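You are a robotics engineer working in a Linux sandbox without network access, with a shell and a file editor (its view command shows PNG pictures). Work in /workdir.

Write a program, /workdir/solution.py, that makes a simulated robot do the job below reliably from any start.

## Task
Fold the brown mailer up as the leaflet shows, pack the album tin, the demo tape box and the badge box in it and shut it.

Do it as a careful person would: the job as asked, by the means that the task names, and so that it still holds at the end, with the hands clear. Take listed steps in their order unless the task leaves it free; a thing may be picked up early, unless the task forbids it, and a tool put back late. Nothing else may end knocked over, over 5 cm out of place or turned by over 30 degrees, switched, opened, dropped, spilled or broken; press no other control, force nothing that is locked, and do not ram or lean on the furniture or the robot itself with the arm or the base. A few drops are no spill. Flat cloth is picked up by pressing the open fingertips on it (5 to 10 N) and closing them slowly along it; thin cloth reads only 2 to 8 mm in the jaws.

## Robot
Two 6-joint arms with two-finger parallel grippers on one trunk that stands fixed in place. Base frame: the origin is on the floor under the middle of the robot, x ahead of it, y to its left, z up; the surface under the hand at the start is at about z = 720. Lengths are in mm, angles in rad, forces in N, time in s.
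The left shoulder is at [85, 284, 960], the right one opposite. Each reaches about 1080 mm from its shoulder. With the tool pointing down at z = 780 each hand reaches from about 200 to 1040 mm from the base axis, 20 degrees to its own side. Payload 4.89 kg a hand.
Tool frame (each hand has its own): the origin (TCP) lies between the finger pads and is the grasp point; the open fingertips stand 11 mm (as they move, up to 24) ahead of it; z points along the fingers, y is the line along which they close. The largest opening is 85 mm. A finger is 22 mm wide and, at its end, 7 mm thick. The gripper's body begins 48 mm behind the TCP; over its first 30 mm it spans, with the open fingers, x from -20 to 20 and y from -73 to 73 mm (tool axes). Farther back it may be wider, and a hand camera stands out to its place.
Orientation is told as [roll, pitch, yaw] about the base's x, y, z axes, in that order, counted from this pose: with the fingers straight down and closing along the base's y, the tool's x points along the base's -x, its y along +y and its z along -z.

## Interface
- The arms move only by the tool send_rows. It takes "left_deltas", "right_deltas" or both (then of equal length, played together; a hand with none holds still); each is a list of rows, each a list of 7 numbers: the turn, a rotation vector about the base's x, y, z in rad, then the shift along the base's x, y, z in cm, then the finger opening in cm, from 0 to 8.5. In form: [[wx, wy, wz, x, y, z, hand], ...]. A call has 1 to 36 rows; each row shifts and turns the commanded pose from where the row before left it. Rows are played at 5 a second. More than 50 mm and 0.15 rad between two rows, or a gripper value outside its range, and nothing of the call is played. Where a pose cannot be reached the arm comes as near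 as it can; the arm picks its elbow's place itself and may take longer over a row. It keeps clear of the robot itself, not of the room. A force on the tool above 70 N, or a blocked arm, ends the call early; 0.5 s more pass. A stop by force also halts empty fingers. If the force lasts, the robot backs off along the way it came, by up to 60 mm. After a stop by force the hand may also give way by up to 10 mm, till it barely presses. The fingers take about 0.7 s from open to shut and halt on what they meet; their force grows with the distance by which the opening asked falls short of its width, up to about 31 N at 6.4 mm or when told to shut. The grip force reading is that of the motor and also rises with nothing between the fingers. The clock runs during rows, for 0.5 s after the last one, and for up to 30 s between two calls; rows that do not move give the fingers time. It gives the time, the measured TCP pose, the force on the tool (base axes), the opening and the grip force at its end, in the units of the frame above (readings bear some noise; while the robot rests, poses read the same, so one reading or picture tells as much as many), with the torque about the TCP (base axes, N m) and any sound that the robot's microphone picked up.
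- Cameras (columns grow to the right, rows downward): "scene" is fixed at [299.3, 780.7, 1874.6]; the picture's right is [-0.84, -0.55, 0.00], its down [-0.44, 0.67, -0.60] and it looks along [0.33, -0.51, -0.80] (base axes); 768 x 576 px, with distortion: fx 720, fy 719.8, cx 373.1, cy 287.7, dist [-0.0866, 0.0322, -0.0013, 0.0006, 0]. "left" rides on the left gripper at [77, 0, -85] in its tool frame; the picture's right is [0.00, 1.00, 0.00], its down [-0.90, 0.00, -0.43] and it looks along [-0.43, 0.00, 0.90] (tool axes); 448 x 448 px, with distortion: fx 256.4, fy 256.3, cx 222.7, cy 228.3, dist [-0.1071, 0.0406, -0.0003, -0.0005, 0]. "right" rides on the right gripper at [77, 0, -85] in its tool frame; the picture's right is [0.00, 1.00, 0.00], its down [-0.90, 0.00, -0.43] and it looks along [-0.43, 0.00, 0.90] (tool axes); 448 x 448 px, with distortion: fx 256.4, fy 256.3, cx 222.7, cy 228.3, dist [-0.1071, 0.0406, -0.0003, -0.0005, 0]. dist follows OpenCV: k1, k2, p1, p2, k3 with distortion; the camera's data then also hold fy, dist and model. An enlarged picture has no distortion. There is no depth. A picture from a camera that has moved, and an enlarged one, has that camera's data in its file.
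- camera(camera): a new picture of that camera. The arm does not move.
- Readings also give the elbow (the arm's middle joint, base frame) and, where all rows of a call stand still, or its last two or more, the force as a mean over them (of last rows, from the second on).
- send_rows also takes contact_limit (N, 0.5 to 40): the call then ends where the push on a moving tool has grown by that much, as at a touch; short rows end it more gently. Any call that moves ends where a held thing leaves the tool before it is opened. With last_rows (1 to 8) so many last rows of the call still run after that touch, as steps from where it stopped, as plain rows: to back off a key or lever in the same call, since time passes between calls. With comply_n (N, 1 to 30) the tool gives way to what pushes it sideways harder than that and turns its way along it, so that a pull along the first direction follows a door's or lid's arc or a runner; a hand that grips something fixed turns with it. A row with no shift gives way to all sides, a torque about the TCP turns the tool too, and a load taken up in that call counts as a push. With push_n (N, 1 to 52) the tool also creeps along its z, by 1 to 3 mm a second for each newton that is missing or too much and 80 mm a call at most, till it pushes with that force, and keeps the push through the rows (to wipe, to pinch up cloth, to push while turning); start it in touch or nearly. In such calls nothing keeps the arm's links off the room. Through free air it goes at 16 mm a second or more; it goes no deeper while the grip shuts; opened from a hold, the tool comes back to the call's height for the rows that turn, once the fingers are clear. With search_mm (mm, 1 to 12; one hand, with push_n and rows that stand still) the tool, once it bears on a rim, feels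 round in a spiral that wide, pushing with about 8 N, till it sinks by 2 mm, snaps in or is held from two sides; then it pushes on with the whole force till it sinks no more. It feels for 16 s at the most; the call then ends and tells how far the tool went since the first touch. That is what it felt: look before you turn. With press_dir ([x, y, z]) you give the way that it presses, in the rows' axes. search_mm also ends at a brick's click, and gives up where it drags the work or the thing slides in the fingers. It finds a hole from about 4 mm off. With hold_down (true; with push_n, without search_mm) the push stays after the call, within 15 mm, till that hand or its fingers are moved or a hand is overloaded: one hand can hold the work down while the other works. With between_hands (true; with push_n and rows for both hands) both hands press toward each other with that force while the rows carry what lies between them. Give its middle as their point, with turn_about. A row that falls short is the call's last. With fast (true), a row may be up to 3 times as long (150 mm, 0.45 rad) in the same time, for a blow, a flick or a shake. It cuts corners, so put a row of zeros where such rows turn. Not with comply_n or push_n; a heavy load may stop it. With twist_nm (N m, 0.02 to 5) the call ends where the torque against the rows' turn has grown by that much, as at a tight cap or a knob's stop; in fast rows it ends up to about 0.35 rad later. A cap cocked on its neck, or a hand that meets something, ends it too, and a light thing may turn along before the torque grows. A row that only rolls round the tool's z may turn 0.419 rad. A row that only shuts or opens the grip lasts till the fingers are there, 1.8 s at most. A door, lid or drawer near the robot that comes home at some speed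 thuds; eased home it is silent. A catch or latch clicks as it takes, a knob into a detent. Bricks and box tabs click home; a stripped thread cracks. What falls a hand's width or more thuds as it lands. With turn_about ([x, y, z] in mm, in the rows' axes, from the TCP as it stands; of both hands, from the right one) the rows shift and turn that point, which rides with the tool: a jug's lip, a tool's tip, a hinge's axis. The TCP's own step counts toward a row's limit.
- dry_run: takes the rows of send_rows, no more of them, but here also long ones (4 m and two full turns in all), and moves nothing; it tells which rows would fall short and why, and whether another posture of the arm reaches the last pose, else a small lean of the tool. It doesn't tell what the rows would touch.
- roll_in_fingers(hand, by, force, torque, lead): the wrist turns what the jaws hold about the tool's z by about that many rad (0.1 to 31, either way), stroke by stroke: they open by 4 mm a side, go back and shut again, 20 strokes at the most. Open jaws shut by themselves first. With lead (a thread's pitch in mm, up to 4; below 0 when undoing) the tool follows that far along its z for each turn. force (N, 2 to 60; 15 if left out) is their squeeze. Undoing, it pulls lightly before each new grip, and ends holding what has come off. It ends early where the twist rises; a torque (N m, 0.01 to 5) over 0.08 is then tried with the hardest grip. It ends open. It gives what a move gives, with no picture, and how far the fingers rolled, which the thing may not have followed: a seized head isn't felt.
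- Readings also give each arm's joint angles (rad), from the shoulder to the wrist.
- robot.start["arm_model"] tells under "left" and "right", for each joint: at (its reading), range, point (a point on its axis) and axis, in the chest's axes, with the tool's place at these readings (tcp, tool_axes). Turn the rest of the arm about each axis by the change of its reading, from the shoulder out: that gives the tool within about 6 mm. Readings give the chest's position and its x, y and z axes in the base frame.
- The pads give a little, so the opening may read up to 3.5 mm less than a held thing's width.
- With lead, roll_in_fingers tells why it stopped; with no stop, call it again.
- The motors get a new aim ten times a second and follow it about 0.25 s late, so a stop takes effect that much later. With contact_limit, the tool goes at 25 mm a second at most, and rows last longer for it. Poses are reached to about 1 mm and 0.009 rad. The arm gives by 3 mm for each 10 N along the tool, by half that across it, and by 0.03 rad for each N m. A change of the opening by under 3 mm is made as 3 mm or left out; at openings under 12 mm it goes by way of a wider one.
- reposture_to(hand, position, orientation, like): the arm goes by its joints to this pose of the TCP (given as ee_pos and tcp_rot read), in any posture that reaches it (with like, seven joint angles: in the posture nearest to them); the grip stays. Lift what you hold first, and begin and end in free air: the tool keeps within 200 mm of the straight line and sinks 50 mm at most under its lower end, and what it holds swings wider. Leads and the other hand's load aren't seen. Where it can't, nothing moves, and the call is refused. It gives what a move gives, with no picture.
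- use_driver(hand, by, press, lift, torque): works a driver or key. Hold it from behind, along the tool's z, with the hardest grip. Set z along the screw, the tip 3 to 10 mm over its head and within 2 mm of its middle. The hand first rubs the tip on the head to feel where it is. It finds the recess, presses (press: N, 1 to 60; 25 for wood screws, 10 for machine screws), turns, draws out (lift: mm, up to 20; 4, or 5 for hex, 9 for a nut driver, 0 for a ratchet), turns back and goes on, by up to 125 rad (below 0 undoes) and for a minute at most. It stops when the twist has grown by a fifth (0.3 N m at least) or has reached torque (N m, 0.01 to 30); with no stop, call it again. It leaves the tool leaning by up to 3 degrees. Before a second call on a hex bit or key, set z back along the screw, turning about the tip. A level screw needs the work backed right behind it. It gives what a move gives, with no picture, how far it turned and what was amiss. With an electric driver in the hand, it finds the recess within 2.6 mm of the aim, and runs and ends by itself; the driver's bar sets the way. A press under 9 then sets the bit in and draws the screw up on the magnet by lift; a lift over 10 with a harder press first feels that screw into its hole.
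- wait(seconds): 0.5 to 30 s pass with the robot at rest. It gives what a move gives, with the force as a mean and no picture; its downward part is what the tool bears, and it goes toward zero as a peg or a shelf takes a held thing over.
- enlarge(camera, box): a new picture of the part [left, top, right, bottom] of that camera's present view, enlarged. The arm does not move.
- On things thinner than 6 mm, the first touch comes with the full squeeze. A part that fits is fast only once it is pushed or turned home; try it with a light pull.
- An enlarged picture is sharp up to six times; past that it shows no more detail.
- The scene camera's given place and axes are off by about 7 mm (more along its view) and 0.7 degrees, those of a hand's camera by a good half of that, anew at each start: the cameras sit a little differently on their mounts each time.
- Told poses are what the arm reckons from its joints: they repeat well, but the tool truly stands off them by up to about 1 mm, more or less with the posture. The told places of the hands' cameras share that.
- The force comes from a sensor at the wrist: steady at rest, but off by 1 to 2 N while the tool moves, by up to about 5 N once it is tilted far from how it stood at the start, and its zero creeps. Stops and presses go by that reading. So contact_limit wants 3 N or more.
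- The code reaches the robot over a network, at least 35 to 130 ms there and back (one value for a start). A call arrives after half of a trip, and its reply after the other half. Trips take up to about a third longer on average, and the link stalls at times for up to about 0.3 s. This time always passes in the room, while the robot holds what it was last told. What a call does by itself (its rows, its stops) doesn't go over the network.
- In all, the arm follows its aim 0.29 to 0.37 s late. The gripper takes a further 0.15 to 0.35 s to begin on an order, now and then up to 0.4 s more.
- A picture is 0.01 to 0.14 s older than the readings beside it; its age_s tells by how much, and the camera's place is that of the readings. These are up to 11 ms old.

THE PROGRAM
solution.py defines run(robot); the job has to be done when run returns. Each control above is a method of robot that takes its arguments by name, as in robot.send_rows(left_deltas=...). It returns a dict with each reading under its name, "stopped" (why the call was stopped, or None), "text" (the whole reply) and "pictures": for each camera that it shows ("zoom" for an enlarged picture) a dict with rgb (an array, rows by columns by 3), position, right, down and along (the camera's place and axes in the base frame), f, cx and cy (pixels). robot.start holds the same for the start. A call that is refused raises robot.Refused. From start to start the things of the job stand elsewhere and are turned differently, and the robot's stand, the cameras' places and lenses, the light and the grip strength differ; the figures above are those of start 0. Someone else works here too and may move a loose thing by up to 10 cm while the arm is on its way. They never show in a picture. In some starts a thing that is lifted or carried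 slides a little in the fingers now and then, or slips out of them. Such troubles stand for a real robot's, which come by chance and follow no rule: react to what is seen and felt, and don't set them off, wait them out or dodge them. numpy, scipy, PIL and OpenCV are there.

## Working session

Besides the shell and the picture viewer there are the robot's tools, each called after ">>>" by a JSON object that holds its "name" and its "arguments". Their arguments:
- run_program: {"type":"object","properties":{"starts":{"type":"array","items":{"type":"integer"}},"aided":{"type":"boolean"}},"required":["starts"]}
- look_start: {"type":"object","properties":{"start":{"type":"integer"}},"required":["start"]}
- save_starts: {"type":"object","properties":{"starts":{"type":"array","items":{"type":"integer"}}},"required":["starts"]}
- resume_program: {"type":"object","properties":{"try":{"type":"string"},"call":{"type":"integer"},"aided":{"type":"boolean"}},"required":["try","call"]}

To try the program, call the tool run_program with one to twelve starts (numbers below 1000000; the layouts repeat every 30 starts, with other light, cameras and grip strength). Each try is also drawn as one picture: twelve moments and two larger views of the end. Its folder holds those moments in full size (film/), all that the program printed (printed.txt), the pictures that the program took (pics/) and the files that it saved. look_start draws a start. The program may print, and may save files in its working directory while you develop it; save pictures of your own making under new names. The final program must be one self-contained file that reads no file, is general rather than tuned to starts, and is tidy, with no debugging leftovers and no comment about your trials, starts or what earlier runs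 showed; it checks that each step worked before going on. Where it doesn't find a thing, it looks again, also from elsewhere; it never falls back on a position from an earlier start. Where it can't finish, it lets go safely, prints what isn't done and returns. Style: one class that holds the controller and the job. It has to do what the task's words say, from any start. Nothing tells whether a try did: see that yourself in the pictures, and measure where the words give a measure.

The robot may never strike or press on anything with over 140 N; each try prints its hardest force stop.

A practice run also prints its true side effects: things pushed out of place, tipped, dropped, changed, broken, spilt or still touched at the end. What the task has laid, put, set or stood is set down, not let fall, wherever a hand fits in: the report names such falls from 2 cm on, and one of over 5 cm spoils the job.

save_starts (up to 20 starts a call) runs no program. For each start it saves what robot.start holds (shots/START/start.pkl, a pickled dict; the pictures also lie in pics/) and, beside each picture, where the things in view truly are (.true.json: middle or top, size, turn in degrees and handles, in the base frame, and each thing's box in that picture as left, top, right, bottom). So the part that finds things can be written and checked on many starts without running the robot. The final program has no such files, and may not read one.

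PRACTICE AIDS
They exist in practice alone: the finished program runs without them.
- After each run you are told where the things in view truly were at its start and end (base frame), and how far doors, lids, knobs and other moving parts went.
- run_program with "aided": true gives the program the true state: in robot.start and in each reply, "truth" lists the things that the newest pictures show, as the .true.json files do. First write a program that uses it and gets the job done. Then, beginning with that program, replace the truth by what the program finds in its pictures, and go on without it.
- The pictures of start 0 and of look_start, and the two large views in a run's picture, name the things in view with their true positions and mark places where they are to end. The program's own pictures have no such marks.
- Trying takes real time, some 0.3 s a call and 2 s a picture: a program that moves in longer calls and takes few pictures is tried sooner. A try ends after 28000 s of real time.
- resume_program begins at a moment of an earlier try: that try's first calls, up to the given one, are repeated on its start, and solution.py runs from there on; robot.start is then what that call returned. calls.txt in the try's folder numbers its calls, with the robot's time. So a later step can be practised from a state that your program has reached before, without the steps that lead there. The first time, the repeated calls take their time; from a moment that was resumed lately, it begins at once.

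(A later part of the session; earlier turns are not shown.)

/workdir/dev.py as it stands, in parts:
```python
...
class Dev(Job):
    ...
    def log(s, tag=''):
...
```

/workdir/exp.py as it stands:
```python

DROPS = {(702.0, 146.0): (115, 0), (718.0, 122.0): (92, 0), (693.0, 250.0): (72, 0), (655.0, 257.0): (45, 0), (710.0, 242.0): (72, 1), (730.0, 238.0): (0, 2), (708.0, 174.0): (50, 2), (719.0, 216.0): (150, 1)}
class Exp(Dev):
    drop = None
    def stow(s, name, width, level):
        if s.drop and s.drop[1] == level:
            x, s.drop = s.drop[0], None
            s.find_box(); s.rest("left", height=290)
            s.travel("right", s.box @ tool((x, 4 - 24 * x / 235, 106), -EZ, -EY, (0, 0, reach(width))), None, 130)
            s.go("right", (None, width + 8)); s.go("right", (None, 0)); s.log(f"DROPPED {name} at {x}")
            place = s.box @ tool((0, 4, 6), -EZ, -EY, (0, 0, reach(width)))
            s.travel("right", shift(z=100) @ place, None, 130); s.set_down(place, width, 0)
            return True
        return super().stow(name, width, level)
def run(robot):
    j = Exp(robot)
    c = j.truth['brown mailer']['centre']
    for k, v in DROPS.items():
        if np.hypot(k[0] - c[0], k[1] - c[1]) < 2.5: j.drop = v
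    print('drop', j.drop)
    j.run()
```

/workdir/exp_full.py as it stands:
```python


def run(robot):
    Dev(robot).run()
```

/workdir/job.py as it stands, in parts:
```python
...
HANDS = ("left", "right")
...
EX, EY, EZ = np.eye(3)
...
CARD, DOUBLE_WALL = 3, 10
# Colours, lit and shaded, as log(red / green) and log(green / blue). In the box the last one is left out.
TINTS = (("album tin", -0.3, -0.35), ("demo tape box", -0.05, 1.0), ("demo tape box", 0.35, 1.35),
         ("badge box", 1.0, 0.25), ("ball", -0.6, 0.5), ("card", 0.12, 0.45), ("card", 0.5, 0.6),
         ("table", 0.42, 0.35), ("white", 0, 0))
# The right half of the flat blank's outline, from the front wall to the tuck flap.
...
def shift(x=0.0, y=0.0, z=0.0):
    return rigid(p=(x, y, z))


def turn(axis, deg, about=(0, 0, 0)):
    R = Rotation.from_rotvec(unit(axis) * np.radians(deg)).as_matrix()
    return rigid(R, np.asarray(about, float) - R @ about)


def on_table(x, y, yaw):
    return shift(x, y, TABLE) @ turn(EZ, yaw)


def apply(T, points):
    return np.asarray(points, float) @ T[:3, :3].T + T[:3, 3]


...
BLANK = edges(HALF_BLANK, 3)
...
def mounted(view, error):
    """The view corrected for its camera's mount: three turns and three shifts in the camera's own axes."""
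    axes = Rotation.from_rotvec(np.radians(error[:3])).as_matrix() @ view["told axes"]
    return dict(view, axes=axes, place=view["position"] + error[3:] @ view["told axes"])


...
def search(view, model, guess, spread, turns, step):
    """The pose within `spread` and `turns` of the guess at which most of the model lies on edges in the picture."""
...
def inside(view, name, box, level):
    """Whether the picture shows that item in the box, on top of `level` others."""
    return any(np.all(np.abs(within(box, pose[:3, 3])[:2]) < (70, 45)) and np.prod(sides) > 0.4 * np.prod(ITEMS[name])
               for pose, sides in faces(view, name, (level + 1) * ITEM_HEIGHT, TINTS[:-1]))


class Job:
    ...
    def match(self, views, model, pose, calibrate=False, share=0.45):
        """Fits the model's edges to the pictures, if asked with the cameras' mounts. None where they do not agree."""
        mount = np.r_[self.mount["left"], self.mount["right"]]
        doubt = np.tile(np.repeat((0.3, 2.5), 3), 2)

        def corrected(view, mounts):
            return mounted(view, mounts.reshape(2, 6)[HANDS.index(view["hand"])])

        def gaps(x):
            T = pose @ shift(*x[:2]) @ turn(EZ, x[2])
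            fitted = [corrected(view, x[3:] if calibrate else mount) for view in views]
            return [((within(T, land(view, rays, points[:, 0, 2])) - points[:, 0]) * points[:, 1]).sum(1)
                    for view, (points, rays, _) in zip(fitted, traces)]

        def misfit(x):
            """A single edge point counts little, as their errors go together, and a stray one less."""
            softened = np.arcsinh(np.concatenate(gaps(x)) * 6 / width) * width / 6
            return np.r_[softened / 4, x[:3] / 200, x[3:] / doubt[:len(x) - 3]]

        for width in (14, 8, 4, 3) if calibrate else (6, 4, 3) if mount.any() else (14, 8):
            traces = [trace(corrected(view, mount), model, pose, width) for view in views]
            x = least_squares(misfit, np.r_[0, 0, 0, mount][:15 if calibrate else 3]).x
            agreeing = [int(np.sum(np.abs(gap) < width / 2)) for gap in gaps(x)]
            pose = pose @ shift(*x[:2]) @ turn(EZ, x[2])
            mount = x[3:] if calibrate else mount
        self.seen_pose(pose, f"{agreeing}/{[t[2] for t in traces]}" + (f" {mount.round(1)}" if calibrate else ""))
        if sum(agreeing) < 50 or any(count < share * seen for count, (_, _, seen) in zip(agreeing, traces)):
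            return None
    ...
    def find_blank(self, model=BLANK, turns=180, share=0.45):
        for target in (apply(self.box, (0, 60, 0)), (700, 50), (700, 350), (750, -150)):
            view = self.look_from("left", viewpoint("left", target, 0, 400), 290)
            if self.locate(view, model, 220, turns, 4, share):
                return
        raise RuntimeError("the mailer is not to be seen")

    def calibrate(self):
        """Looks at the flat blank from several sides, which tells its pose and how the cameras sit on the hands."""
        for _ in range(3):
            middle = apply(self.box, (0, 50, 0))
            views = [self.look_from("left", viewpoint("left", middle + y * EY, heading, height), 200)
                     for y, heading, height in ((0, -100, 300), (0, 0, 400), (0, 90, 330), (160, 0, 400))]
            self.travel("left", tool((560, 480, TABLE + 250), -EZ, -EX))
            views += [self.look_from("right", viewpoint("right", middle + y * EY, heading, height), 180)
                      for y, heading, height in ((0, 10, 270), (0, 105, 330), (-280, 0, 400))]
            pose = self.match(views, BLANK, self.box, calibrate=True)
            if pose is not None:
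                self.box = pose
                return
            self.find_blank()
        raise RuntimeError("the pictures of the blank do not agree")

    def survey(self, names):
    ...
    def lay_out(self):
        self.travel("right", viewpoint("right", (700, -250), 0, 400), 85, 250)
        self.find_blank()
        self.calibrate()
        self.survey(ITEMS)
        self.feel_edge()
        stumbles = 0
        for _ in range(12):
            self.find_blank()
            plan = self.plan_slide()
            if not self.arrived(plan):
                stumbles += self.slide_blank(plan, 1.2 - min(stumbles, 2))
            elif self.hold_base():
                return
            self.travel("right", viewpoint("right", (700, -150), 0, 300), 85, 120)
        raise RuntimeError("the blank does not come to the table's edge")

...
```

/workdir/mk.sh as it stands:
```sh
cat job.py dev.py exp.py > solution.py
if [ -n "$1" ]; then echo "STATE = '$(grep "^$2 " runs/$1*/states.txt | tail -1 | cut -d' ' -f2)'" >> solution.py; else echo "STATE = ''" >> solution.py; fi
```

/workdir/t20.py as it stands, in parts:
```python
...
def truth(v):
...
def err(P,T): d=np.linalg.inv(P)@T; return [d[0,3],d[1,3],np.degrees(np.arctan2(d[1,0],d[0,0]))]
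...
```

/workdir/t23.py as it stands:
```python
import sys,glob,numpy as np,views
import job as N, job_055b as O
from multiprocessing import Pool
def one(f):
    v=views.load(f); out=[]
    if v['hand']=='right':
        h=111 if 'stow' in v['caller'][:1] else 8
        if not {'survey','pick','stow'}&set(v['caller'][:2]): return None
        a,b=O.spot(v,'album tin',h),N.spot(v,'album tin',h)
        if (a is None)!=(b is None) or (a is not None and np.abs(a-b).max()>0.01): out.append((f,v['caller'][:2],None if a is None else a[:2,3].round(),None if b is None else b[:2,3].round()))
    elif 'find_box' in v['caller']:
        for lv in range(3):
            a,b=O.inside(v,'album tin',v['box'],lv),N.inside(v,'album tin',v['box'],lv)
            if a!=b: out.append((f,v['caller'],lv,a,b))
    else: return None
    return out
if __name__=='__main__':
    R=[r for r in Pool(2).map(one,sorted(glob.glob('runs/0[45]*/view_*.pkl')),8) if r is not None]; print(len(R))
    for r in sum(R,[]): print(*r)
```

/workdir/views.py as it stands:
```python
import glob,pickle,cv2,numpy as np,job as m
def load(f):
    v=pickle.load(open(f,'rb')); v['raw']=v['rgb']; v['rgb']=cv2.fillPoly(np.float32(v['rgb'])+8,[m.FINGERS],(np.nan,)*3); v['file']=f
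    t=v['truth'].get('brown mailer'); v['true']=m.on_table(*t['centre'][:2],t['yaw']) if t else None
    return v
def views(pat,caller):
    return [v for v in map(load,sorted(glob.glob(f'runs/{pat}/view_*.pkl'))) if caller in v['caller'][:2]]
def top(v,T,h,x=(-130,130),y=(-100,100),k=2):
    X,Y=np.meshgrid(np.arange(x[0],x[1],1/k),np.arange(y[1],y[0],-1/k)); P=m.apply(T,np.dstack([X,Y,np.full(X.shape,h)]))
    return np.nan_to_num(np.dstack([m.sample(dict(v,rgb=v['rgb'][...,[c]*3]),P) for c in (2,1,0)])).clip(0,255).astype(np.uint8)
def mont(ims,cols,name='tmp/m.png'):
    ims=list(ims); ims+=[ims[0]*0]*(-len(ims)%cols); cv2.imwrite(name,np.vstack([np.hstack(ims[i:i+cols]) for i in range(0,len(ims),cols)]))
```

View /workdir/tmp/m.png

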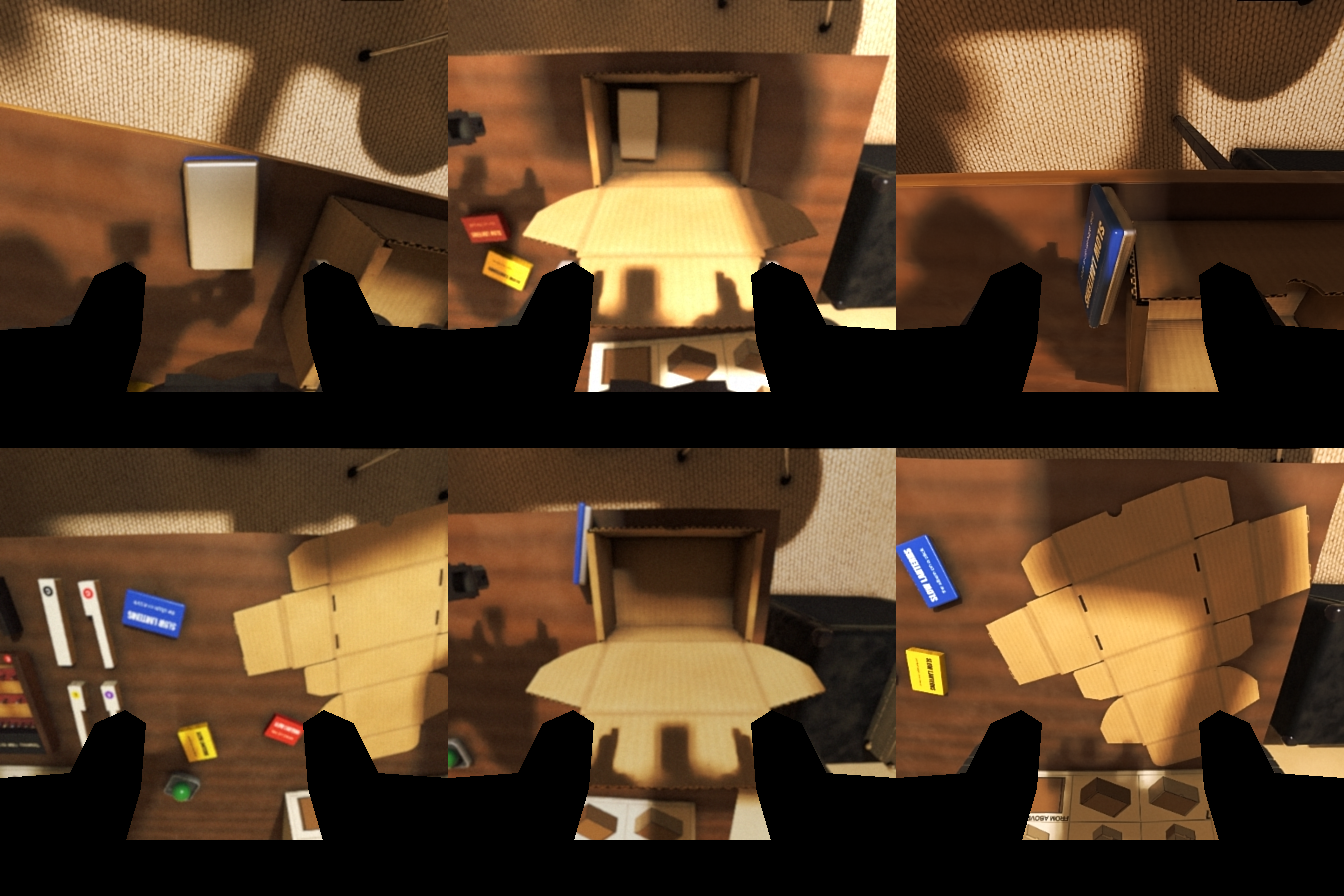

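```bash
cd /workdir; cat t21.py | head -50; cat > t24.py <<'E'
import sys,glob,numpy as np,views,job as m,re
from job import *
from multiprocessing import Pool
class J(Job):
    def __init__(s): s.mount={h:np.zeros(6) for h in HANDS}; s.txt=''
    def seen_pose(s,p,t): s.txt=t; s.p=p
def share(j):
    a,b=re.match(r'\[(\d+)\]/\[(\d+)\]',j.txt).groups(); return round(int(a)/max(1,int(b)),2)
def one(f):
    v=views.load(f)
    if 'find_blank' not in v['caller']: return None
    out=[]
    for dz in (0,-10,10):
        w=dict(v); w['position']=np.array(v['position'])+dz*np.array(v['along']); w=mounted(w,np.zeros(6))
        g=search(w,BLANK,on_table(720,200,-90),220,180,4)
        if dz==0: g0=g
        r=[]
        for cal in (False,True):
            j=J(); j.match([w],BLANK,g,cal); r.append(share(j))
        out.append((r,np.linalg.norm(g[:2,3]-g0[:2,3]).round()))
    w=mounted(v,np.zeros(6)); fl=[]
    for ang in (90,180,270):
        g=search(w,BLANK,g0@turn(EZ,ang,(0,60,0)),220,40,4); r=[]
        for cal in (False,True):
            j=J(); j.match([w],BLANK,g,cal); r.append(share(j))
        fl.append(r)
    return f[5:16],out,np.max(fl,0)
if __name__=='__main__':
    fs=sorted(glob.glob('runs/05[1456]*/view_003.pkl'))
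    for r in Pool(2).map(one,fs):
        if r: print(r[0],*[f'{a} {b:.0f}' for a,b in r[1]],'false',r[2])
E
time python3 t24.py
```

```text
"""replay all saved mailer views through Job.match / locate"""
import sys,glob,numpy as np,views,job as m
from job import *
from multiprocessing import Pool
sys.argv=sys.argv[:2]
from t20 import truth,err
class J(Job):
    def __init__(s): s.mount={h:np.zeros(6) for h in HANDS}
    def seen_pose(s,p,t): s.t=t
def one(d):
    V=[views.load(f) for f in sorted(glob.glob(d+'/view_*.pkl'))]; j=J(); out=[]
    cal=[v for v in V if 'calibrate' in v['caller'][:2]]; sur=[v for v in V if 'survey' in v['caller'][:2]][:1]
    cal=cal[:7] if len(cal)%7==0 else cal[:5]+V[:1]+sur
    P=j.match(cal,BLANK,cal[0]['box'],calibrate=True)
    if P is None: print(d,'cal failed',j.t); return []
    out.append(('cal',*err(P,truth(cal[0]))))
    for k,v in enumerate(V[8:],8):
        c=v['caller']; j.box=v['box']; v=mounted(v,j.mount[v['hand']])
        if c[0]=='hold_base': P=j.match([v],BLANK,j.box,share=.3); kind='hold'
        elif c[1]=='find_blank' and c[2]=='lay_out': P=j.box if j.locate(v,BLANK,220,180,4) else None; P=None if P is None else j.box; kind='blank'
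        elif c[1] in('find_box','tuck'): P=j.locate(v,RIM); P=j.box if P else None; kind='rim'
        elif 'slide_blank' in c and v['hand']=='right': P=j.match([V[k-1],v],BLANK,j.box,share=.3); kind='cage'
        else: continue
        if P is None: print(v['file'],kind,'none',j.t); continue
        e=err(P,truth(v) if kind!='rim' else v['true']); out.append((kind,*e))
        if np.abs(e[:2]).max()>3 or abs(e[2])>1.5: print(v['file'],kind,np.round(e,1),j.t)
    return out
if __name__=='__main__':
    D=sorted(sum([glob.glob(f'runs/{r}_start*') for r in sys.argv[1].split(',')],[])); seen={}
    for d in D: seen[d.split('start')[1]]=d
    R=sum(Pool(2).map(one,list(seen.values())),[]); np.set_printoptions(precision=2,suppress=True)
    for k in('cal','blank','cage','hold','rim'):
        E=np.array([r[1:] for r in R if r[0]==k]); print(k,len(E),E.mean(0),E.std(0),np.abs(E).max(0))
051_start1/ [0.97, 0.76] 0 [0.7, 0.69] 0 [0.64, 0.71] 4 false [0.77 0.58]
051_start12 [0.96, 0.8] 0 [0.44, 0.61] 4 [0.81, 0.76] 0 false [0.76 0.59]
051_start15 [0.91, 0.72] 0 [0.46, 0.62] 0 [0.72, 0.71] 9 false [0.8  0.63]
051_start17 [0.79, 0.71] 0 [0.93, 0.72] 0 [0.48, 0.57] 4 false [0.66 0.57]
051_start18 [0.92, 0.69] 0 [0.42, 0.57] 4 [0.74, 0.71] 0 false [0.82 0.55]
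051_start2/ [0.75, 0.71] 0 [0.38, 0.53] 4 [0.88, 0.7] 0 false [0.65 0.6 ]
051_start33 [0.99, 0.77] 0 [0.62, 0.7] 0 [0.67, 0.75] 6 false [0.85 0.64]
051_start5/ [0.99, 0.8] 0 [0.57, 0.69] 4 [0.69, 0.72] 0 false [0.84 0.67]
055_start15 [0.92, 0.72] 0 [0.46, 0.61] 0 [0.7, 0.69] 9 false [0.8  0.64]
055_start21 [0.86, 0.78] 0 [0.32, 0.65] 4 [0.9, 0.81] 4 false [0.77 0.56]
055_start61 [0.97, 0.77] 0 [0.44, 0.65] 0 [0.67, 0.75] 4 false [0.78 0.55]
055_start62 [0.89, 0.68] 0 [0.58, 0.62] 0 [0.58, 0.62] 4 false [0.77 0.6 ]
055_start63 [0.9, 0.77] 0 [0.82, 0.72] 0 [0.58, 0.65] 9 false [0.85 0.7 ]
055_start65 [0.98, 0.76] 0 [0.62, 0.69] 4 [0.64, 0.69] 6 false [0.85 0.68]
055_start68 [0.89, 0.72] 0 [0.49, 0.62] 0 [0.65, 0.7] 0 false [0.76 0.58]
055_start69 [0.45, 0.65] 0 [0.33, 0.35] 4 [0.99, 0.79] 0 false [0.43 0.58]
055_start70 [0.98, 0.74] 0 [0.44, 0.69] 0 [0.69, 0.75] 4 false [0.79 0.58]
055_start73 [0.88, 0.69] 0 [0.56, 0.59] 4 [0.64, 0.65] 0 false [0.77 0.64]
056_start61 [0.97, 0.77] 0 [0.44, 0.65] 0 [0.68, 0.74] 4 false [0.77 0.57]
056_start62 [0.89, 0.68] 0 [0.59, 0.62] 0 [0.57, 0.62] 4 false [0.78 0.61]
056_start63 [0.9, 0.77] 0 [0.82, 0.72] 0 [0.58, 0.65] 9 false [0.85 0.7 ]
056_start65 [0.98, 0.75] 0 [0.64, 0.68] 4 [0.65, 0.7] 6 false [0.85 0.72]
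056_start68 [0.88, 0.69] 0 [0.5, 0.61] 0 [0.65, 0.68] 0 false [0.76 0.56]
056_start69 [0.44, 0.65] 0 [0.32, 0.34] 4 [0.99, 0.79] 0 false [0.42 0.54]
056_start70 [0.98, 0.76] 0 [0.42, 0.69] 0 [0.68, 0.75] 4 false [0.79 0.57]
real	2m41.260s
user	5m3.878s
sys	0m0.817s
```

```bash
cd /workdir; python3 - <<'E'
s=open('job.py').read()
s=s.replace("doubt = np.tile(np.repeat((0.3, 2.5), 3), 2)","doubt = np.tile((0.3, 0.3, 0.3, 2.5, 2.5, 5), 2)")
s=s.replace("for width in (14, 8, 4, 3) if calibrate","for width in (14, 12, 8, 4, 3) if calibrate")
s=s.replace("pose = self.match(views, BLANK, self.box, calibrate=True)","pose = self.match(views, BLANK, self.box, calibrate=True, share=0.3)")
s=s.replace('''        for _ in range(3):
            middle = apply(self.box, (0, 50, 0))''','''        for _ in range(3):
            self.find_blank(share=0.25)
            middle = apply(self.box, (0, 50, 0))''')
s=s.replace('''                return
            self.find_blank()
        raise RuntimeError("the pictures''','''                return
        raise RuntimeError("the pictures''')
s=s.replace('''        self.find_blank()
        self.calibrate()''','''        self.calibrate()''')
open('job.py','w').write(s)
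E
diff job_056.py job.py; cat > t25.py <<'E'
import sys,glob,numpy as np,views,job as m,re
from job import *
from multiprocessing import Pool
sys.argv=sys.argv[:1]
from t20 import truth,err
class J(Job):
    def __init__(s): s.mount={h:np.zeros(6) for h in HANDS}; s.txt=''
    def seen_pose(s,p,t): s.txt=t; s.p=p
def one(d):
    V=[views.load(f) for f in sorted(glob.glob(d+'/view_0[0-2]*.pkl'))]; cal=[v for v in V if 'calibrate' in v['caller'][:2]][:7]; out=[]
    for dl,dr,move in ((0,0,None),(-10,10,None),(10,-12,None),(0,0,(2,30,0,0)),(0,0,(4,0,25,0)),(0,0,(4,40,40,5)),(0,0,(6,0,30,0)),(0,0,(4,15,0,0))):
        W=[]
        for k,v in enumerate(cal):
            w=dict(v); w['position']=np.array(v['position'])+(dl if v['hand']=='left' else dr)*np.array(v['along'])
            if move and k>=move[0]:
                M=cal[0]['box']@shift(*move[1:3])@turn(EZ,move[3])@np.linalg.inv(cal[0]['box'])
                w['position']=apply(M,w['position']); w['told axes']=w['told axes']@M[:3,:3].T
            W.append(mounted(w,np.zeros(6)))
        j=J(); P=j.match(W,BLANK,cal[0]['box'],True,0.3)
        a,b=[np.array(eval(x)) for x in re.match(r'(\[.*?\])/(\[.*?\])',j.txt).groups()]
        out.append(f"{d[5:]} {dl,dr,move} min share {(a/b).min():.2f} "+('None' if P is None else f"{np.round(err(P,truth(cal[0])),1)} {np.r_[j.mount['left'],j.mount['right']].round(1)}"))
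    return out
if __name__=='__main__':
    np.set_printoptions(linewidth=200,suppress=True)
    for r in Pool(2).map(one,sorted(glob.glob('runs/056_*'))): print(*r,sep='\n')
E
time python3 t25.py
```

```text
452c452
<         doubt = np.tile(np.repeat((0.3, 2.5), 3), 2)
---
>         doubt = np.tile((0.3, 0.3, 0.3, 2.5, 2.5, 5), 2)
468c468
<         for width in (14, 8, 4, 3) if calibrate else (6, 4, 3) if mount.any() else (14, 8):
---
>         for width in (14, 12, 8, 4, 3) if calibrate else (6, 4, 3) if mount.any() else (14, 8):
505a506
>             self.find_blank(share=0.25)
512c513
<             pose = self.match(views, BLANK, self.box, calibrate=True)
---
>             pose = self.match(views, BLANK, self.box, calibrate=True, share=0.3)
516d516
<             self.find_blank()
540d539
<         self.find_blank()
056_start61 (0, 0, None) min share 0.60 [0.4 0.5 0.1] [ 0.1  0.3  0.1 -3.1 -1.5  1.2  0.2 -0.1 -0.3  0.   0.2  6.5]
056_start61 (-10, 10, None) min share 0.61 [0.4 0.5 0.1] [ 0.1  0.3  0.1 -3.1 -1.6 11.1  0.2 -0.1 -0.3 -0.1  0.  -3.3]
056_start61 (10, -12, None) min share 0.61 [0.4 0.5 0.1] [ 0.1  0.4  0.  -3.  -1.5 -8.7  0.2 -0.1 -0.3  0.1  0.4 18.2]
056_start61 (0, 0, (2, 30, 0, 0)) min share 0.20 None
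056_start61 (0, 0, (4, 0, 25, 0)) min share 0.17 None
056_start61 (0, 0, (4, 40, 40, 5)) min share 0.03 None
056_start61 (0, 0, (6, 0, 30, 0)) min share 0.12 None
056_start61 (0, 0, (4, 15, 0, 0)) min share 0.32 [0.7 0.2 0.1] [ 0.1  0.3  0.1 -3.  -1.9  1.4  0.3  0.1 -0.3 -0.3  0.6  7.4]
056_start62 (0, 0, None) min share 0.57 [ 0.8 -0.   0. ] [ 0.4 -0.2  0.   0.7  0.2  0.3  0.4 -0.1 -0.4  0.7  2.9 -5.8]
056_start62 (-10, 10, None) min share 0.55 [ 0.8 -0.   0. ] [  0.4  -0.2   0.    0.7   0.2  10.1   0.5  -0.1  -0.4   0.7   2.7 -15.5]
056_start62 (10, -12, None) min share 0.58 [ 0.8 -0.   0. ] [ 0.3 -0.2  0.   0.8  0.3 -9.6  0.4 -0.1 -0.4  0.8  3.1  5.7]
056_start62 (0, 0, (2, 30, 0, 0)) min share 0.16 None
056_start62 (0, 0, (4, 0, 25, 0)) min share 0.06 None
056_start62 (0, 0, (4, 40, 40, 5)) min share 0.00 None
056_start62 (0, 0, (6, 0, 30, 0)) min share 0.12 None
056_start62 (0, 0, (4, 15, 0, 0)) min share 0.32 [ 0.9 -0.6 -0.1] [ 0.4 -0.2  0.1  1.1 -0.1  0.1  0.6  0.  -0.4 -0.   2.9 -3.1]
056_start63 (0, 0, None) min share 0.73 [0.5 1.1 0. ] [ 0.6 -0.1  0.2  0.4  3.2 -1.7  0.2  0.2  0.2  0.3  0.9 -3.5]
056_start63 (-10, 10, None) min share 0.72 [0.5 1.1 0. ] [  0.6  -0.1   0.2   0.4   3.3   8.2   0.2   0.2   0.2   0.2   0.7 -13.2]
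056_start63 (10, -12, None) min share 0.70 [0.6 1.1 0. ] [  0.6  -0.1   0.2   0.4   3.3 -11.5   0.1   0.2   0.2   0.4   1.1   8.3]
056_start63 (0, 0, (2, 30, 0, 0)) min share 0.19 None
056_start63 (0, 0, (4, 0, 25, 0)) min share 0.16 None
056_start63 (0, 0, (4, 40, 40, 5)) min share 0.00 None
056_start63 (0, 0, (6, 0, 30, 0)) min share 0.15 None
056_start63 (0, 0, (4, 15, 0, 0)) min share 0.04 None
056_start65 (0, 0, None) min share 0.45 [ 1.   0.6 -0.1] [ 0.2 -0.3  0.1  4.3 -1.2 -0.2  0.2 -0.5 -0.   1.9 -0.5 -3.8]
056_start65 (-10, 10, None) min share 0.44 [ 1.   0.6 -0.1] [  0.2  -0.3   0.1   4.3  -1.1   9.6   0.2  -0.5   0.    1.8  -0.7 -13.5]
056_start65 (10, -12, None) min share 0.49 [ 1.   0.6 -0. ] [  0.2  -0.3   0.1   4.3  -1.2 -10.    0.1  -0.5  -0.    2.1  -0.2   7.9]
056_start65 (0, 0, (2, 30, 0, 0)) min share 0.17 None
056_start65 (0, 0, (4, 0, 25, 0)) min share 0.13 None
056_start65 (0, 0, (4, 40, 40, 5)) min share 0.03 None
056_start65 (0, 0, (6, 0, 30, 0)) min share 0.09 None
056_start65 (0, 0, (4, 15, 0, 0)) min share 0.23 None
056_start68 (0, 0, None) min share 0.65 [-0.5  0.4 -0.1] [-0.1 -0.  -0.1 -0.5 -3.   0.3  0.3 -0.4 -0.   1.7  1.6  6.6]
056_start68 (-10, 10, None) min share 0.65 [-0.5  0.4 -0.2] [-0.1 -0.  -0.1 -0.5 -3.  10.2  0.3 -0.4 -0.   1.7  1.6 -3.2]
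056_start68 (10, -12, None) min share 0.63 [-0.5  0.4 -0.1] [-0.1  0.  -0.1 -0.3 -3.1 -9.6  0.3 -0.4 -0.   1.6  1.7 18.3]
056_start68 (0, 0, (2, 30, 0, 0)) min share 0.13 None
056_start68 (0, 0, (4, 0, 25, 0)) min share 0.23 None
056_start68 (0, 0, (4, 40, 40, 5)) min share 0.07 None
056_start68 (0, 0, (6, 0, 30, 0)) min share 0.19 None
056_start68 (0, 0, (4, 15, 0, 0)) min share 0.17 None
056_start69 (0, 0, None) min share 0.72 [0.4 0.6 0.2] [ 0.2 -0.1  0.3 -1.  -1.2 12.   0.2  0.  -0.3  0.   1.1 -2.9]
056_start69 (-10, 10, None) min share 0.70 [0.4 0.6 0.2] [  0.2  -0.1   0.3  -1.   -1.2  21.8   0.2  -0.   -0.3  -0.3   1.  -12.3]
056_start69 (10, -12, None) min share 0.71 [0.5 0.7 0.2] [ 0.2 -0.   0.2 -1.  -1.2  2.1  0.1  0.1 -0.3  0.5  1.3  8.1]
056_start69 (0, 0, (2, 30, 0, 0)) min share 0.22 None
056_start69 (0, 0, (4, 0, 25, 0)) min share 0.19 None
056_start69 (0, 0, (4, 40, 40, 5)) min share 0.01 None
056_start69 (0, 0, (6, 0, 30, 0)) min share 0.16 None
056_start69 (0, 0, (4, 15, 0, 0)) min share 0.33 [0.3 0.2 0.1] [ 0.2 -0.1  0.3 -0.8 -1.3 12.   0.3 -0.  -0.1 -0.6  1.2 -1.5]
056_start70 (0, 0, None) min share 0.74 [-0.8 -0.6  0.1] [ 0.1 -0.2  0.   1.6 -1.7  1.5  0.2  0.   0.3  0.2  0.4 -0.4]
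056_start70 (-10, 10, None) min share 0.75 [-0.8 -0.5  0.1] [  0.1  -0.2   0.    1.5  -1.7  11.3   0.2   0.    0.3   0.1   0.3 -10.3]
056_start70 (10, -12, None) min share 0.72 [-0.8 -0.6  0.1] [ 0.1 -0.2  0.   1.6 -1.8 -8.2  0.2  0.   0.3  0.2  0.6 11.4]
056_start70 (0, 0, (2, 30, 0, 0)) min share 0.20 None
056_start70 (0, 0, (4, 0, 25, 0)) min share 0.16 None
056_start70 (0, 0, (4, 40, 40, 5)) min share 0.01 None
056_start70 (0, 0, (6, 0, 30, 0)) min share 0.10 None
056_start70 (0, 0, (4, 15, 0, 0)) min share 0.29 None
real	3m38.213s
user	7m13.002s
sys	0m0.229s
```

```bash
cd /workdir; python3 - <<'E'
import views,cv2,numpy as np
def t(f,pts):
    v=views.load(f); im=cv2.GaussianBlur(v['rgb'],(3,3),0)
    for x,y in pts: print(f[5:],x,y,im[y,x].round(),(-np.diff(np.log(im[y,x]))).round(2))
t('runs/056_start62/view_171.pkl',[(220,y) for y in (170,190,210,230,250,262)]+[(400,300),(100,200)])
t('runs/056_start63/view_156.pkl',[(190,y) for y in (100,125,150)]+[(250,125),(220,230),(142,130)])
E
```

```text
056_start62/view_171.pkl 220 170 [187. 169. 141.] [0.1  0.19]
056_start62/view_171.pkl 220 190 [182. 157. 120.] [0.14 0.27]
056_start62/view_171.pkl 220 210 [196. 168. 123.] [0.15 0.31]
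056_start62/view_171.pkl 220 230 [213. 185. 139.] [0.14 0.28]
056_start62/view_171.pkl 220 250 [221. 194. 150.] [0.13 0.26]
056_start62/view_171.pkl 220 262 [224. 196. 151.] [0.13 0.26]
056_start62/view_171.pkl 400 300 [191. 143.  77.] [0.29 0.62]
056_start62/view_171.pkl 100 200 [143.  84.  49.] [0.53 0.53]
056_start63/view_156.pkl 190 100 [147. 107.  69.] [0.31 0.44]
056_start63/view_156.pkl 190 125 [146. 107.  67.] [0.31 0.47]
056_start63/view_156.pkl 190 150 [183. 140.  96.] [0.27 0.38]
056_start63/view_156.pkl 250 125 [87. 58. 35.] [0.4  0.51]
056_start63/view_156.pkl 220 230 [263. 242. 149.] [0.08 0.49]
056_start63/view_156.pkl 142 130 [230. 151.  81.] [0.42 0.62]
```

```bash
cd /workdir; python3 - <<'E'
s=open('job.py').read()
s=s.replace('("table", 0.42, 0.35), ("white", 0, 0))','("table", 0.42, 0.35), ("white", 0, 0), ("white", 0.12, 0.25))')
s=s.replace("In the box the last one is left out.","In the box the whites are left out.")
s=s.replace("TINTS[:-1]","TINTS[:-2]")
open('job.py','w').write(s)
E
sed -i 's/job_055b/job_056/' t23.py; time python3 t23.py 2>&1 | tail -40
```

```text
928
runs/055_start61/view_178.pkl ['look_from', 'survey'] [604.  28.] [604.  28.]
runs/055_start61/view_190.pkl ['look_from', 'survey'] [601.  32.] [602.  31.]
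runs/055_start61/view_192.pkl ['look_from', 'survey'] [600.  33.] None
runs/056_start62/view_167.pkl ['look_from', 'survey'] [646.  44.] None
runs/056_start62/view_192.pkl ['look_from', 'survey'] [645.  49.] None
runs/056_start62/view_217.pkl ['look_from', 'survey'] [645.  50.] None
runs/056_start62/view_242.pkl ['look_from', 'survey'] [645.  50.] None
runs/056_start62/view_267.pkl ['look_from', 'survey'] [645.  50.] None
runs/056_start62/view_292.pkl ['look_from', 'survey'] [646.  50.] None
runs/056_start62/view_317.pkl ['look_from', 'survey'] [646.  50.] None
runs/056_start62/view_342.pkl ['look_from', 'survey'] [645.  50.] None
runs/056_start62/view_367.pkl ['look_from', 'survey'] [645.  50.] None
real	4m22.517s
user	7m2.425s
sys	1m33.952s
```

```bash
cd /workdir; python3 - <<'E'
s=open('job.py').read()
s=s.replace('("white", 0, 0), ("white", 0.12, 0.25))','("white", 0, 0))')
s=s.replace("In the box the whites are left out.","In the box the last one is left out.")
s=s.replace("TINTS[:-2]","TINTS[:-1]")
open('job.py','w').write(s)
E
diff job_056.py job.py | grep -c '^>' ; cp exp_full.py exp.py; sh mk.sh; python3 mock.py 3 x | tail -2; python3 mkfinal.py; cp solution.py final_057.py; cp job.py job_057.py
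```

```text
4
The mailer is folded, packed and shut.
box [630. 255.] t 488
unused top ['run']
unused methods ['__init__', 'run']
unknown attrs set()
1125 lines; max 120
```

>>> {"name": "run_program", "arguments": {"starts": [111,122,133,144,155,166,177,188,199,210]}}

```text
start 111: the program ran to its end; ended at 602 s after 263 calls; force stops 0; side effects: none; picture: runs/057_start111/film.png
truly, at the start (base frame, mm): brown mailer middle [703.0, 160.0, 721.0], turned -72.0 degrees; album tin middle [677.0, -233.0, 728.0], turned -18.0 degrees; brown mailer inside top [707.0, 161.0, 723.0], turned -72.0 degrees; demo tape box middle [902.0, -95.0, 728.0], turned 141.0 degrees; badge box middle [709.0, -142.0, 728.0], turned -152.0 degrees; red-dot key middle [678.0, -355.0, 730.0], turned -87.0 degrees; brown mailer left front ear middle [575.0, 242.0, 721.0], turned to -0.0 degrees (shut 90.0, open 0.0); black-dot key middle [673.0, -420.0, 730.0], turned -92.0 degrees; brown mailer front wall middle [610.0, 130.0, 721.0], turned to 0.0 degrees (shut 90.0, open 0.0); brown mailer left outer wall middle [664.0, 283.0, 721.0], turned to 0.0 degrees (shut 90.0, open 0.0); brown mailer left wall top middle [652.0, 321.0, 721.0], turned to 0.0 degrees (shut 90.0, open 0.0); brown mailer left inner wall middle [640.0, 359.0, 721.0], turned to 0.0 degrees (shut 90.0, open 0.0); sharp key middle [643.0, -500.0, 736.0], turned -87.0 degrees; brown mailer left back ear middle [760.0, 301.0, 721.0], turned to 0.0 degrees (shut 90.0, open 0.0); purple-dot key middle [848.0, -355.0, 730.0], turned -88.0 degrees; brown mailer back wall middle [797.0, 189.0, 721.0], turned to -0.0 degrees (shut 90.0, open 0.0)
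truly, at the end (base frame, mm): brown mailer right wall top middle [663.0, 158.0, 795.0], turned to 85.9 degrees (shut 90.0, open 0.0); brown mailer right front ear middle [629.0, 159.0, 757.0], turned to 89.6 degrees (shut 90.0, open 0.0); brown mailer right outer wall middle [663.0, 154.0, 758.0], turned to 89.6 degrees (shut 90.0, open 0.0); brown mailer right lid wing middle [664.0, 166.0, 766.0], turned to 90.5 degrees (shut 90.0, open 0.0); brown mailer right inner wall middle [663.0, 162.0, 759.0], turned to 93.5 degrees (shut 90.0, open 0.0); brown mailer lid middle [665.0, 248.0, 794.0], turned to 89.9 degrees (shut 90.0, open 0.0); brown mailer left wall top middle [667.0, 338.0, 795.0], turned to 89.1 degrees (shut 90.0, open 0.0); brown mailer back wall middle [726.0, 246.0, 758.0], turned to 91.0 degrees (shut 90.0, open 0.0); brown mailer left lid wing middle [668.0, 330.0, 766.0], turned to 90.4 degrees (shut 90.0, open 0.0); brown mailer left inner wall middle [667.0, 334.0, 759.0], turned to 90.3 degrees (shut 90.0, open 0.0); brown mailer tuck flap middle [606.0, 249.0, 760.0], turned to 89.8 degrees (shut 90.0, open 0.0); brown mailer front wall middle [603.0, 250.0, 758.0], turned to 89.3 degrees (shut 90.0, open 0.0); brown mailer left outer wall middle [667.0, 341.0, 758.0], turned to 89.6 degrees (shut 90.0, open 0.0); brown mailer left front ear middle [633.0, 339.0, 757.0], turned to 89.5 degrees (shut 90.0, open 0.0); red-dot key middle [678.0, -355.0, 730.0], turned -87.0 degrees
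truly, parts that move: brown mailer left front ear turns from 90 (shut) to 0 (open) degrees: -0 at the start, -78.8 to 170.9 on the way, 89.5 at the end; brown mailer front wall turns from 90 (shut) to 0 (open) degrees: 0 at the start, 0 to 161.9 on the way, 89.3 at the end; brown mailer left outer wall turns from 90 (shut) to 0 (open) degrees: 0 at the start, 0 to 90.3 on the way, 89.6 at the end; brown mailer left wall top turns from 90 (shut) to 0 (open) degrees: 0 at the start, 0 to 99.6 on the way, 89.1 at the end; brown mailer left inner wall turns from 90 (shut) to 0 (open) degrees: 0 at the start, 0 to 100.3 on the way, 90.3 at the end; brown mailer left back ear turns from 90 (shut) to 0 (open) degrees: 0 at the start, -1.7 to 171.4 on the way, 89.6 at the end; brown mailer back wall turns from 90 (shut) to 0 (open) degrees: -0 at the start, -0.1 to 136.5 on the way, 91 at the end; brown mailer lid turns from 90 (shut) to 0 (open) degrees: -0 at the start, -37.8 to 89.9 on the way, 89.9 at the end
The mailer is folded, packed and shut.

start 122: the program ran to its end; ended at 613 s after 270 calls; force stops 0; side effects: none; picture: runs/057_start122/film.png
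truly, at the start (base frame, mm): brown mailer middle [718.0, 122.0, 721.0], turned -77.0 degrees; album tin middle [668.0, -172.0, 728.0], turned 34.0 degrees; brown mailer inside top [722.0, 123.0, 723.0], turned -77.0 degrees; demo tape box middle [915.0, -23.0, 728.0], turned 175.0 degrees; badge box middle [886.0, -139.0, 728.0], turned 17.0 degrees; brown mailer left wall top middle [681.0, 288.0, 721.0], turned to 0.0 degrees (shut 90.0, open 0.0); brown mailer left outer wall middle [690.0, 249.0, 721.0], turned to 0.0 degrees (shut 90.0, open 0.0); brown mailer left inner wall middle [672.0, 326.0, 721.0], turned to 0.0 degrees (shut 90.0, open 0.0); brown mailer left back ear middle [787.0, 258.0, 721.0], turned to 0.0 degrees (shut 90.0, open 0.0); brown mailer left front ear middle [598.0, 216.0, 721.0], turned to -0.0 degrees (shut 90.0, open 0.0); sharp key middle [693.0, -400.0, 736.0], turned -87.0 degrees; black-dot key middle [723.0, -320.0, 730.0], turned -92.0 degrees; brown mailer left lid wing middle [884.0, 271.0, 721.0], turned to 0.0 degrees (shut 90.0, open 0.0); red-dot key middle [728.0, -255.0, 730.0], turned -87.0 degrees; sharp key middle [693.0, -450.0, 736.0], turned -92.0 degrees; brown mailer back wall middle [814.0, 143.0, 721.0], turned to -0.0 degrees (shut 90.0, open 0.0)
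truly, at the end (base frame, mm): brown mailer middle [702.0, 215.0, 721.0], turned -90.0 degrees; brown mailer right wall top middle [701.0, 125.0, 795.0], turned to 87.4 degrees (shut 90.0, open 0.0); brown mailer right front ear middle [667.0, 125.0, 757.0], turned to 89.5 degrees (shut 90.0, open 0.0); brown mailer right outer wall middle [701.0, 122.0, 758.0], turned to 89.6 degrees (shut 90.0, open 0.0); brown mailer right lid wing middle [702.0, 133.0, 767.0], turned to 90.6 degrees (shut 90.0, open 0.0); brown mailer right inner wall middle [702.0, 129.0, 759.0], turned to 92.0 degrees (shut 90.0, open 0.0); brown mailer lid middle [702.0, 215.0, 794.0], turned to 89.5 degrees (shut 90.0, open 0.0); brown mailer left wall top middle [703.0, 305.0, 795.0], turned to 88.7 degrees (shut 90.0, open 0.0); brown mailer back wall middle [763.0, 215.0, 758.0], turned to 91.0 degrees (shut 90.0, open 0.0); brown mailer left lid wing middle [703.0, 297.0, 767.0], turned to 90.6 degrees (shut 90.0, open 0.0); brown mailer tuck flap middle [643.0, 216.0, 760.0], turned to 90.2 degrees (shut 90.0, open 0.0); brown mailer left inner wall middle [703.0, 301.0, 759.0], turned to 90.7 degrees (shut 90.0, open 0.0); brown mailer front wall middle [640.0, 216.0, 758.0], turned to 89.3 degrees (shut 90.0, open 0.0); brown mailer left outer wall middle [703.0, 309.0, 758.0], turned to 89.6 degrees (shut 90.0, open 0.0); red-dot key middle [728.0, -255.0, 730.0], turned -87.0 degrees; black-dot key middle [723.0, -320.0, 730.0], turned -92.0 degrees
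truly, parts that move: brown mailer left wall top turns from 90 (shut) to 0 (open) degrees: 0 at the start, 0 to 99.5 on the way, 88.7 at the end; brown mailer left outer wall turns from 90 (shut) to 0 (open) degrees: 0 at the start, 0 to 90.3 on the way, 89.6 at the end; brown mailer left inner wall turns from 90 (shut) to 0 (open) degrees: 0 at the start, 0 to 107.4 on the way, 90.7 at the end; brown mailer left back ear turns from 90 (shut) to 0 (open) degrees: 0 at the start, -2.6 to 172 on the way, 89.6 at the end; brown mailer left front ear turns from 90 (shut) to 0 (open) degrees: -0 at the start, -78.8 to 171.8 on the way, 89.5 at the end; brown mailer left lid wing turns from 90 (shut) to 0 (open) degrees: 0 at the start, -0.7 to 172 on the way, 90.6 at the end; brown mailer back wall turns from 90 (shut) to 0 (open) degrees: -0 at the start, -0.1 to 137.6 on the way, 91 at the end; brown mailer front wall turns from 90 (shut) to 0 (open) degrees: 0 at the start, 0 to 161.9 on the way, 89.3 at the end
The mailer is folded, packed and shut.

start 133: the program ran to its end; ended at 623 s after 270 calls; force stops 0; side effects: none; picture: runs/057_start133/film.png
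truly, at the start (base frame, mm): brown mailer middle [719.0, 216.0, 721.0], turned -92.0 degrees; album tin middle [687.0, -126.0, 728.0], turned 71.0 degrees; brown mailer inside top [723.0, 215.0, 723.0], turned -92.0 degrees; demo tape box middle [845.0, -101.0, 728.0], turned -6.0 degrees; badge box middle [880.0, -11.0, 728.0], turned -176.0 degrees; brown mailer left front ear middle [625.0, 336.0, 721.0], turned to -0.0 degrees (shut 90.0, open 0.0); brown mailer front wall middle [621.0, 218.0, 721.0], turned to 0.0 degrees (shut 90.0, open 0.0); brown mailer left outer wall middle [722.0, 346.0, 721.0], turned to 0.0 degrees (shut 90.0, open 0.0); brown mailer left wall top middle [723.0, 385.0, 721.0], turned to 0.0 degrees (shut 90.0, open 0.0); brown mailer left inner wall middle [724.0, 425.0, 721.0], turned to 0.0 degrees (shut 90.0, open 0.0); brown mailer left back ear middle [818.0, 331.0, 721.0], turned to 0.0 degrees (shut 90.0, open 0.0); brown mailer back wall middle [817.0, 213.0, 721.0], turned to -0.0 degrees (shut 90.0, open 0.0); brown mailer right front ear middle [619.0, 101.0, 721.0], turned to -0.0 degrees (shut 90.0, open 0.0); red-dot key middle [728.0, -255.0, 730.0], turned -87.0 degrees; brown mailer right outer wall middle [715.0, 86.0, 721.0], turned to 0.0 degrees (shut 90.0, open 0.0); black-dot key middle [723.0, -320.0, 730.0], turned -92.0 degrees
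truly, at the end (base frame, mm): brown mailer middle [703.0, 215.0, 721.0], turned -92.0 degrees; brown mailer right wall top middle [700.0, 125.0, 795.0], turned to 87.3 degrees (shut 90.0, open 0.0); brown mailer right front ear middle [666.0, 126.0, 757.0], turned to 89.5 degrees (shut 90.0, open 0.0); brown mailer right outer wall middle [700.0, 121.0, 758.0], turned to 89.6 degrees (shut 90.0, open 0.0); brown mailer right lid wing middle [701.0, 133.0, 767.0], turned to 90.6 degrees (shut 90.0, open 0.0); brown mailer right inner wall middle [700.0, 129.0, 759.0], turned to 92.1 degrees (shut 90.0, open 0.0); brown mailer lid middle [703.0, 215.0, 794.0], turned to 89.4 degrees (shut 90.0, open 0.0); brown mailer left wall top middle [705.0, 305.0, 795.0], turned to 89.2 degrees (shut 90.0, open 0.0); brown mailer back wall middle [763.0, 213.0, 758.0], turned to 91.0 degrees (shut 90.0, open 0.0); brown mailer left lid wing middle [705.0, 297.0, 767.0], turned to 89.9 degrees (shut 90.0, open 0.0); brown mailer left inner wall middle [705.0, 301.0, 759.0], turned to 90.3 degrees (shut 90.0, open 0.0); brown mailer tuck flap middle [644.0, 217.0, 760.0], turned to 90.2 degrees (shut 90.0, open 0.0); brown mailer front wall middle [641.0, 217.0, 758.0], turned to 89.3 degrees (shut 90.0, open 0.0); brown mailer left outer wall middle [705.0, 308.0, 758.0], turned to 89.6 degrees (shut 90.0, open 0.0); red-dot key middle [728.0, -255.0, 730.0], turned -87.0 degrees; black-dot key middle [723.0, -320.0, 730.0], turned -92.0 degrees
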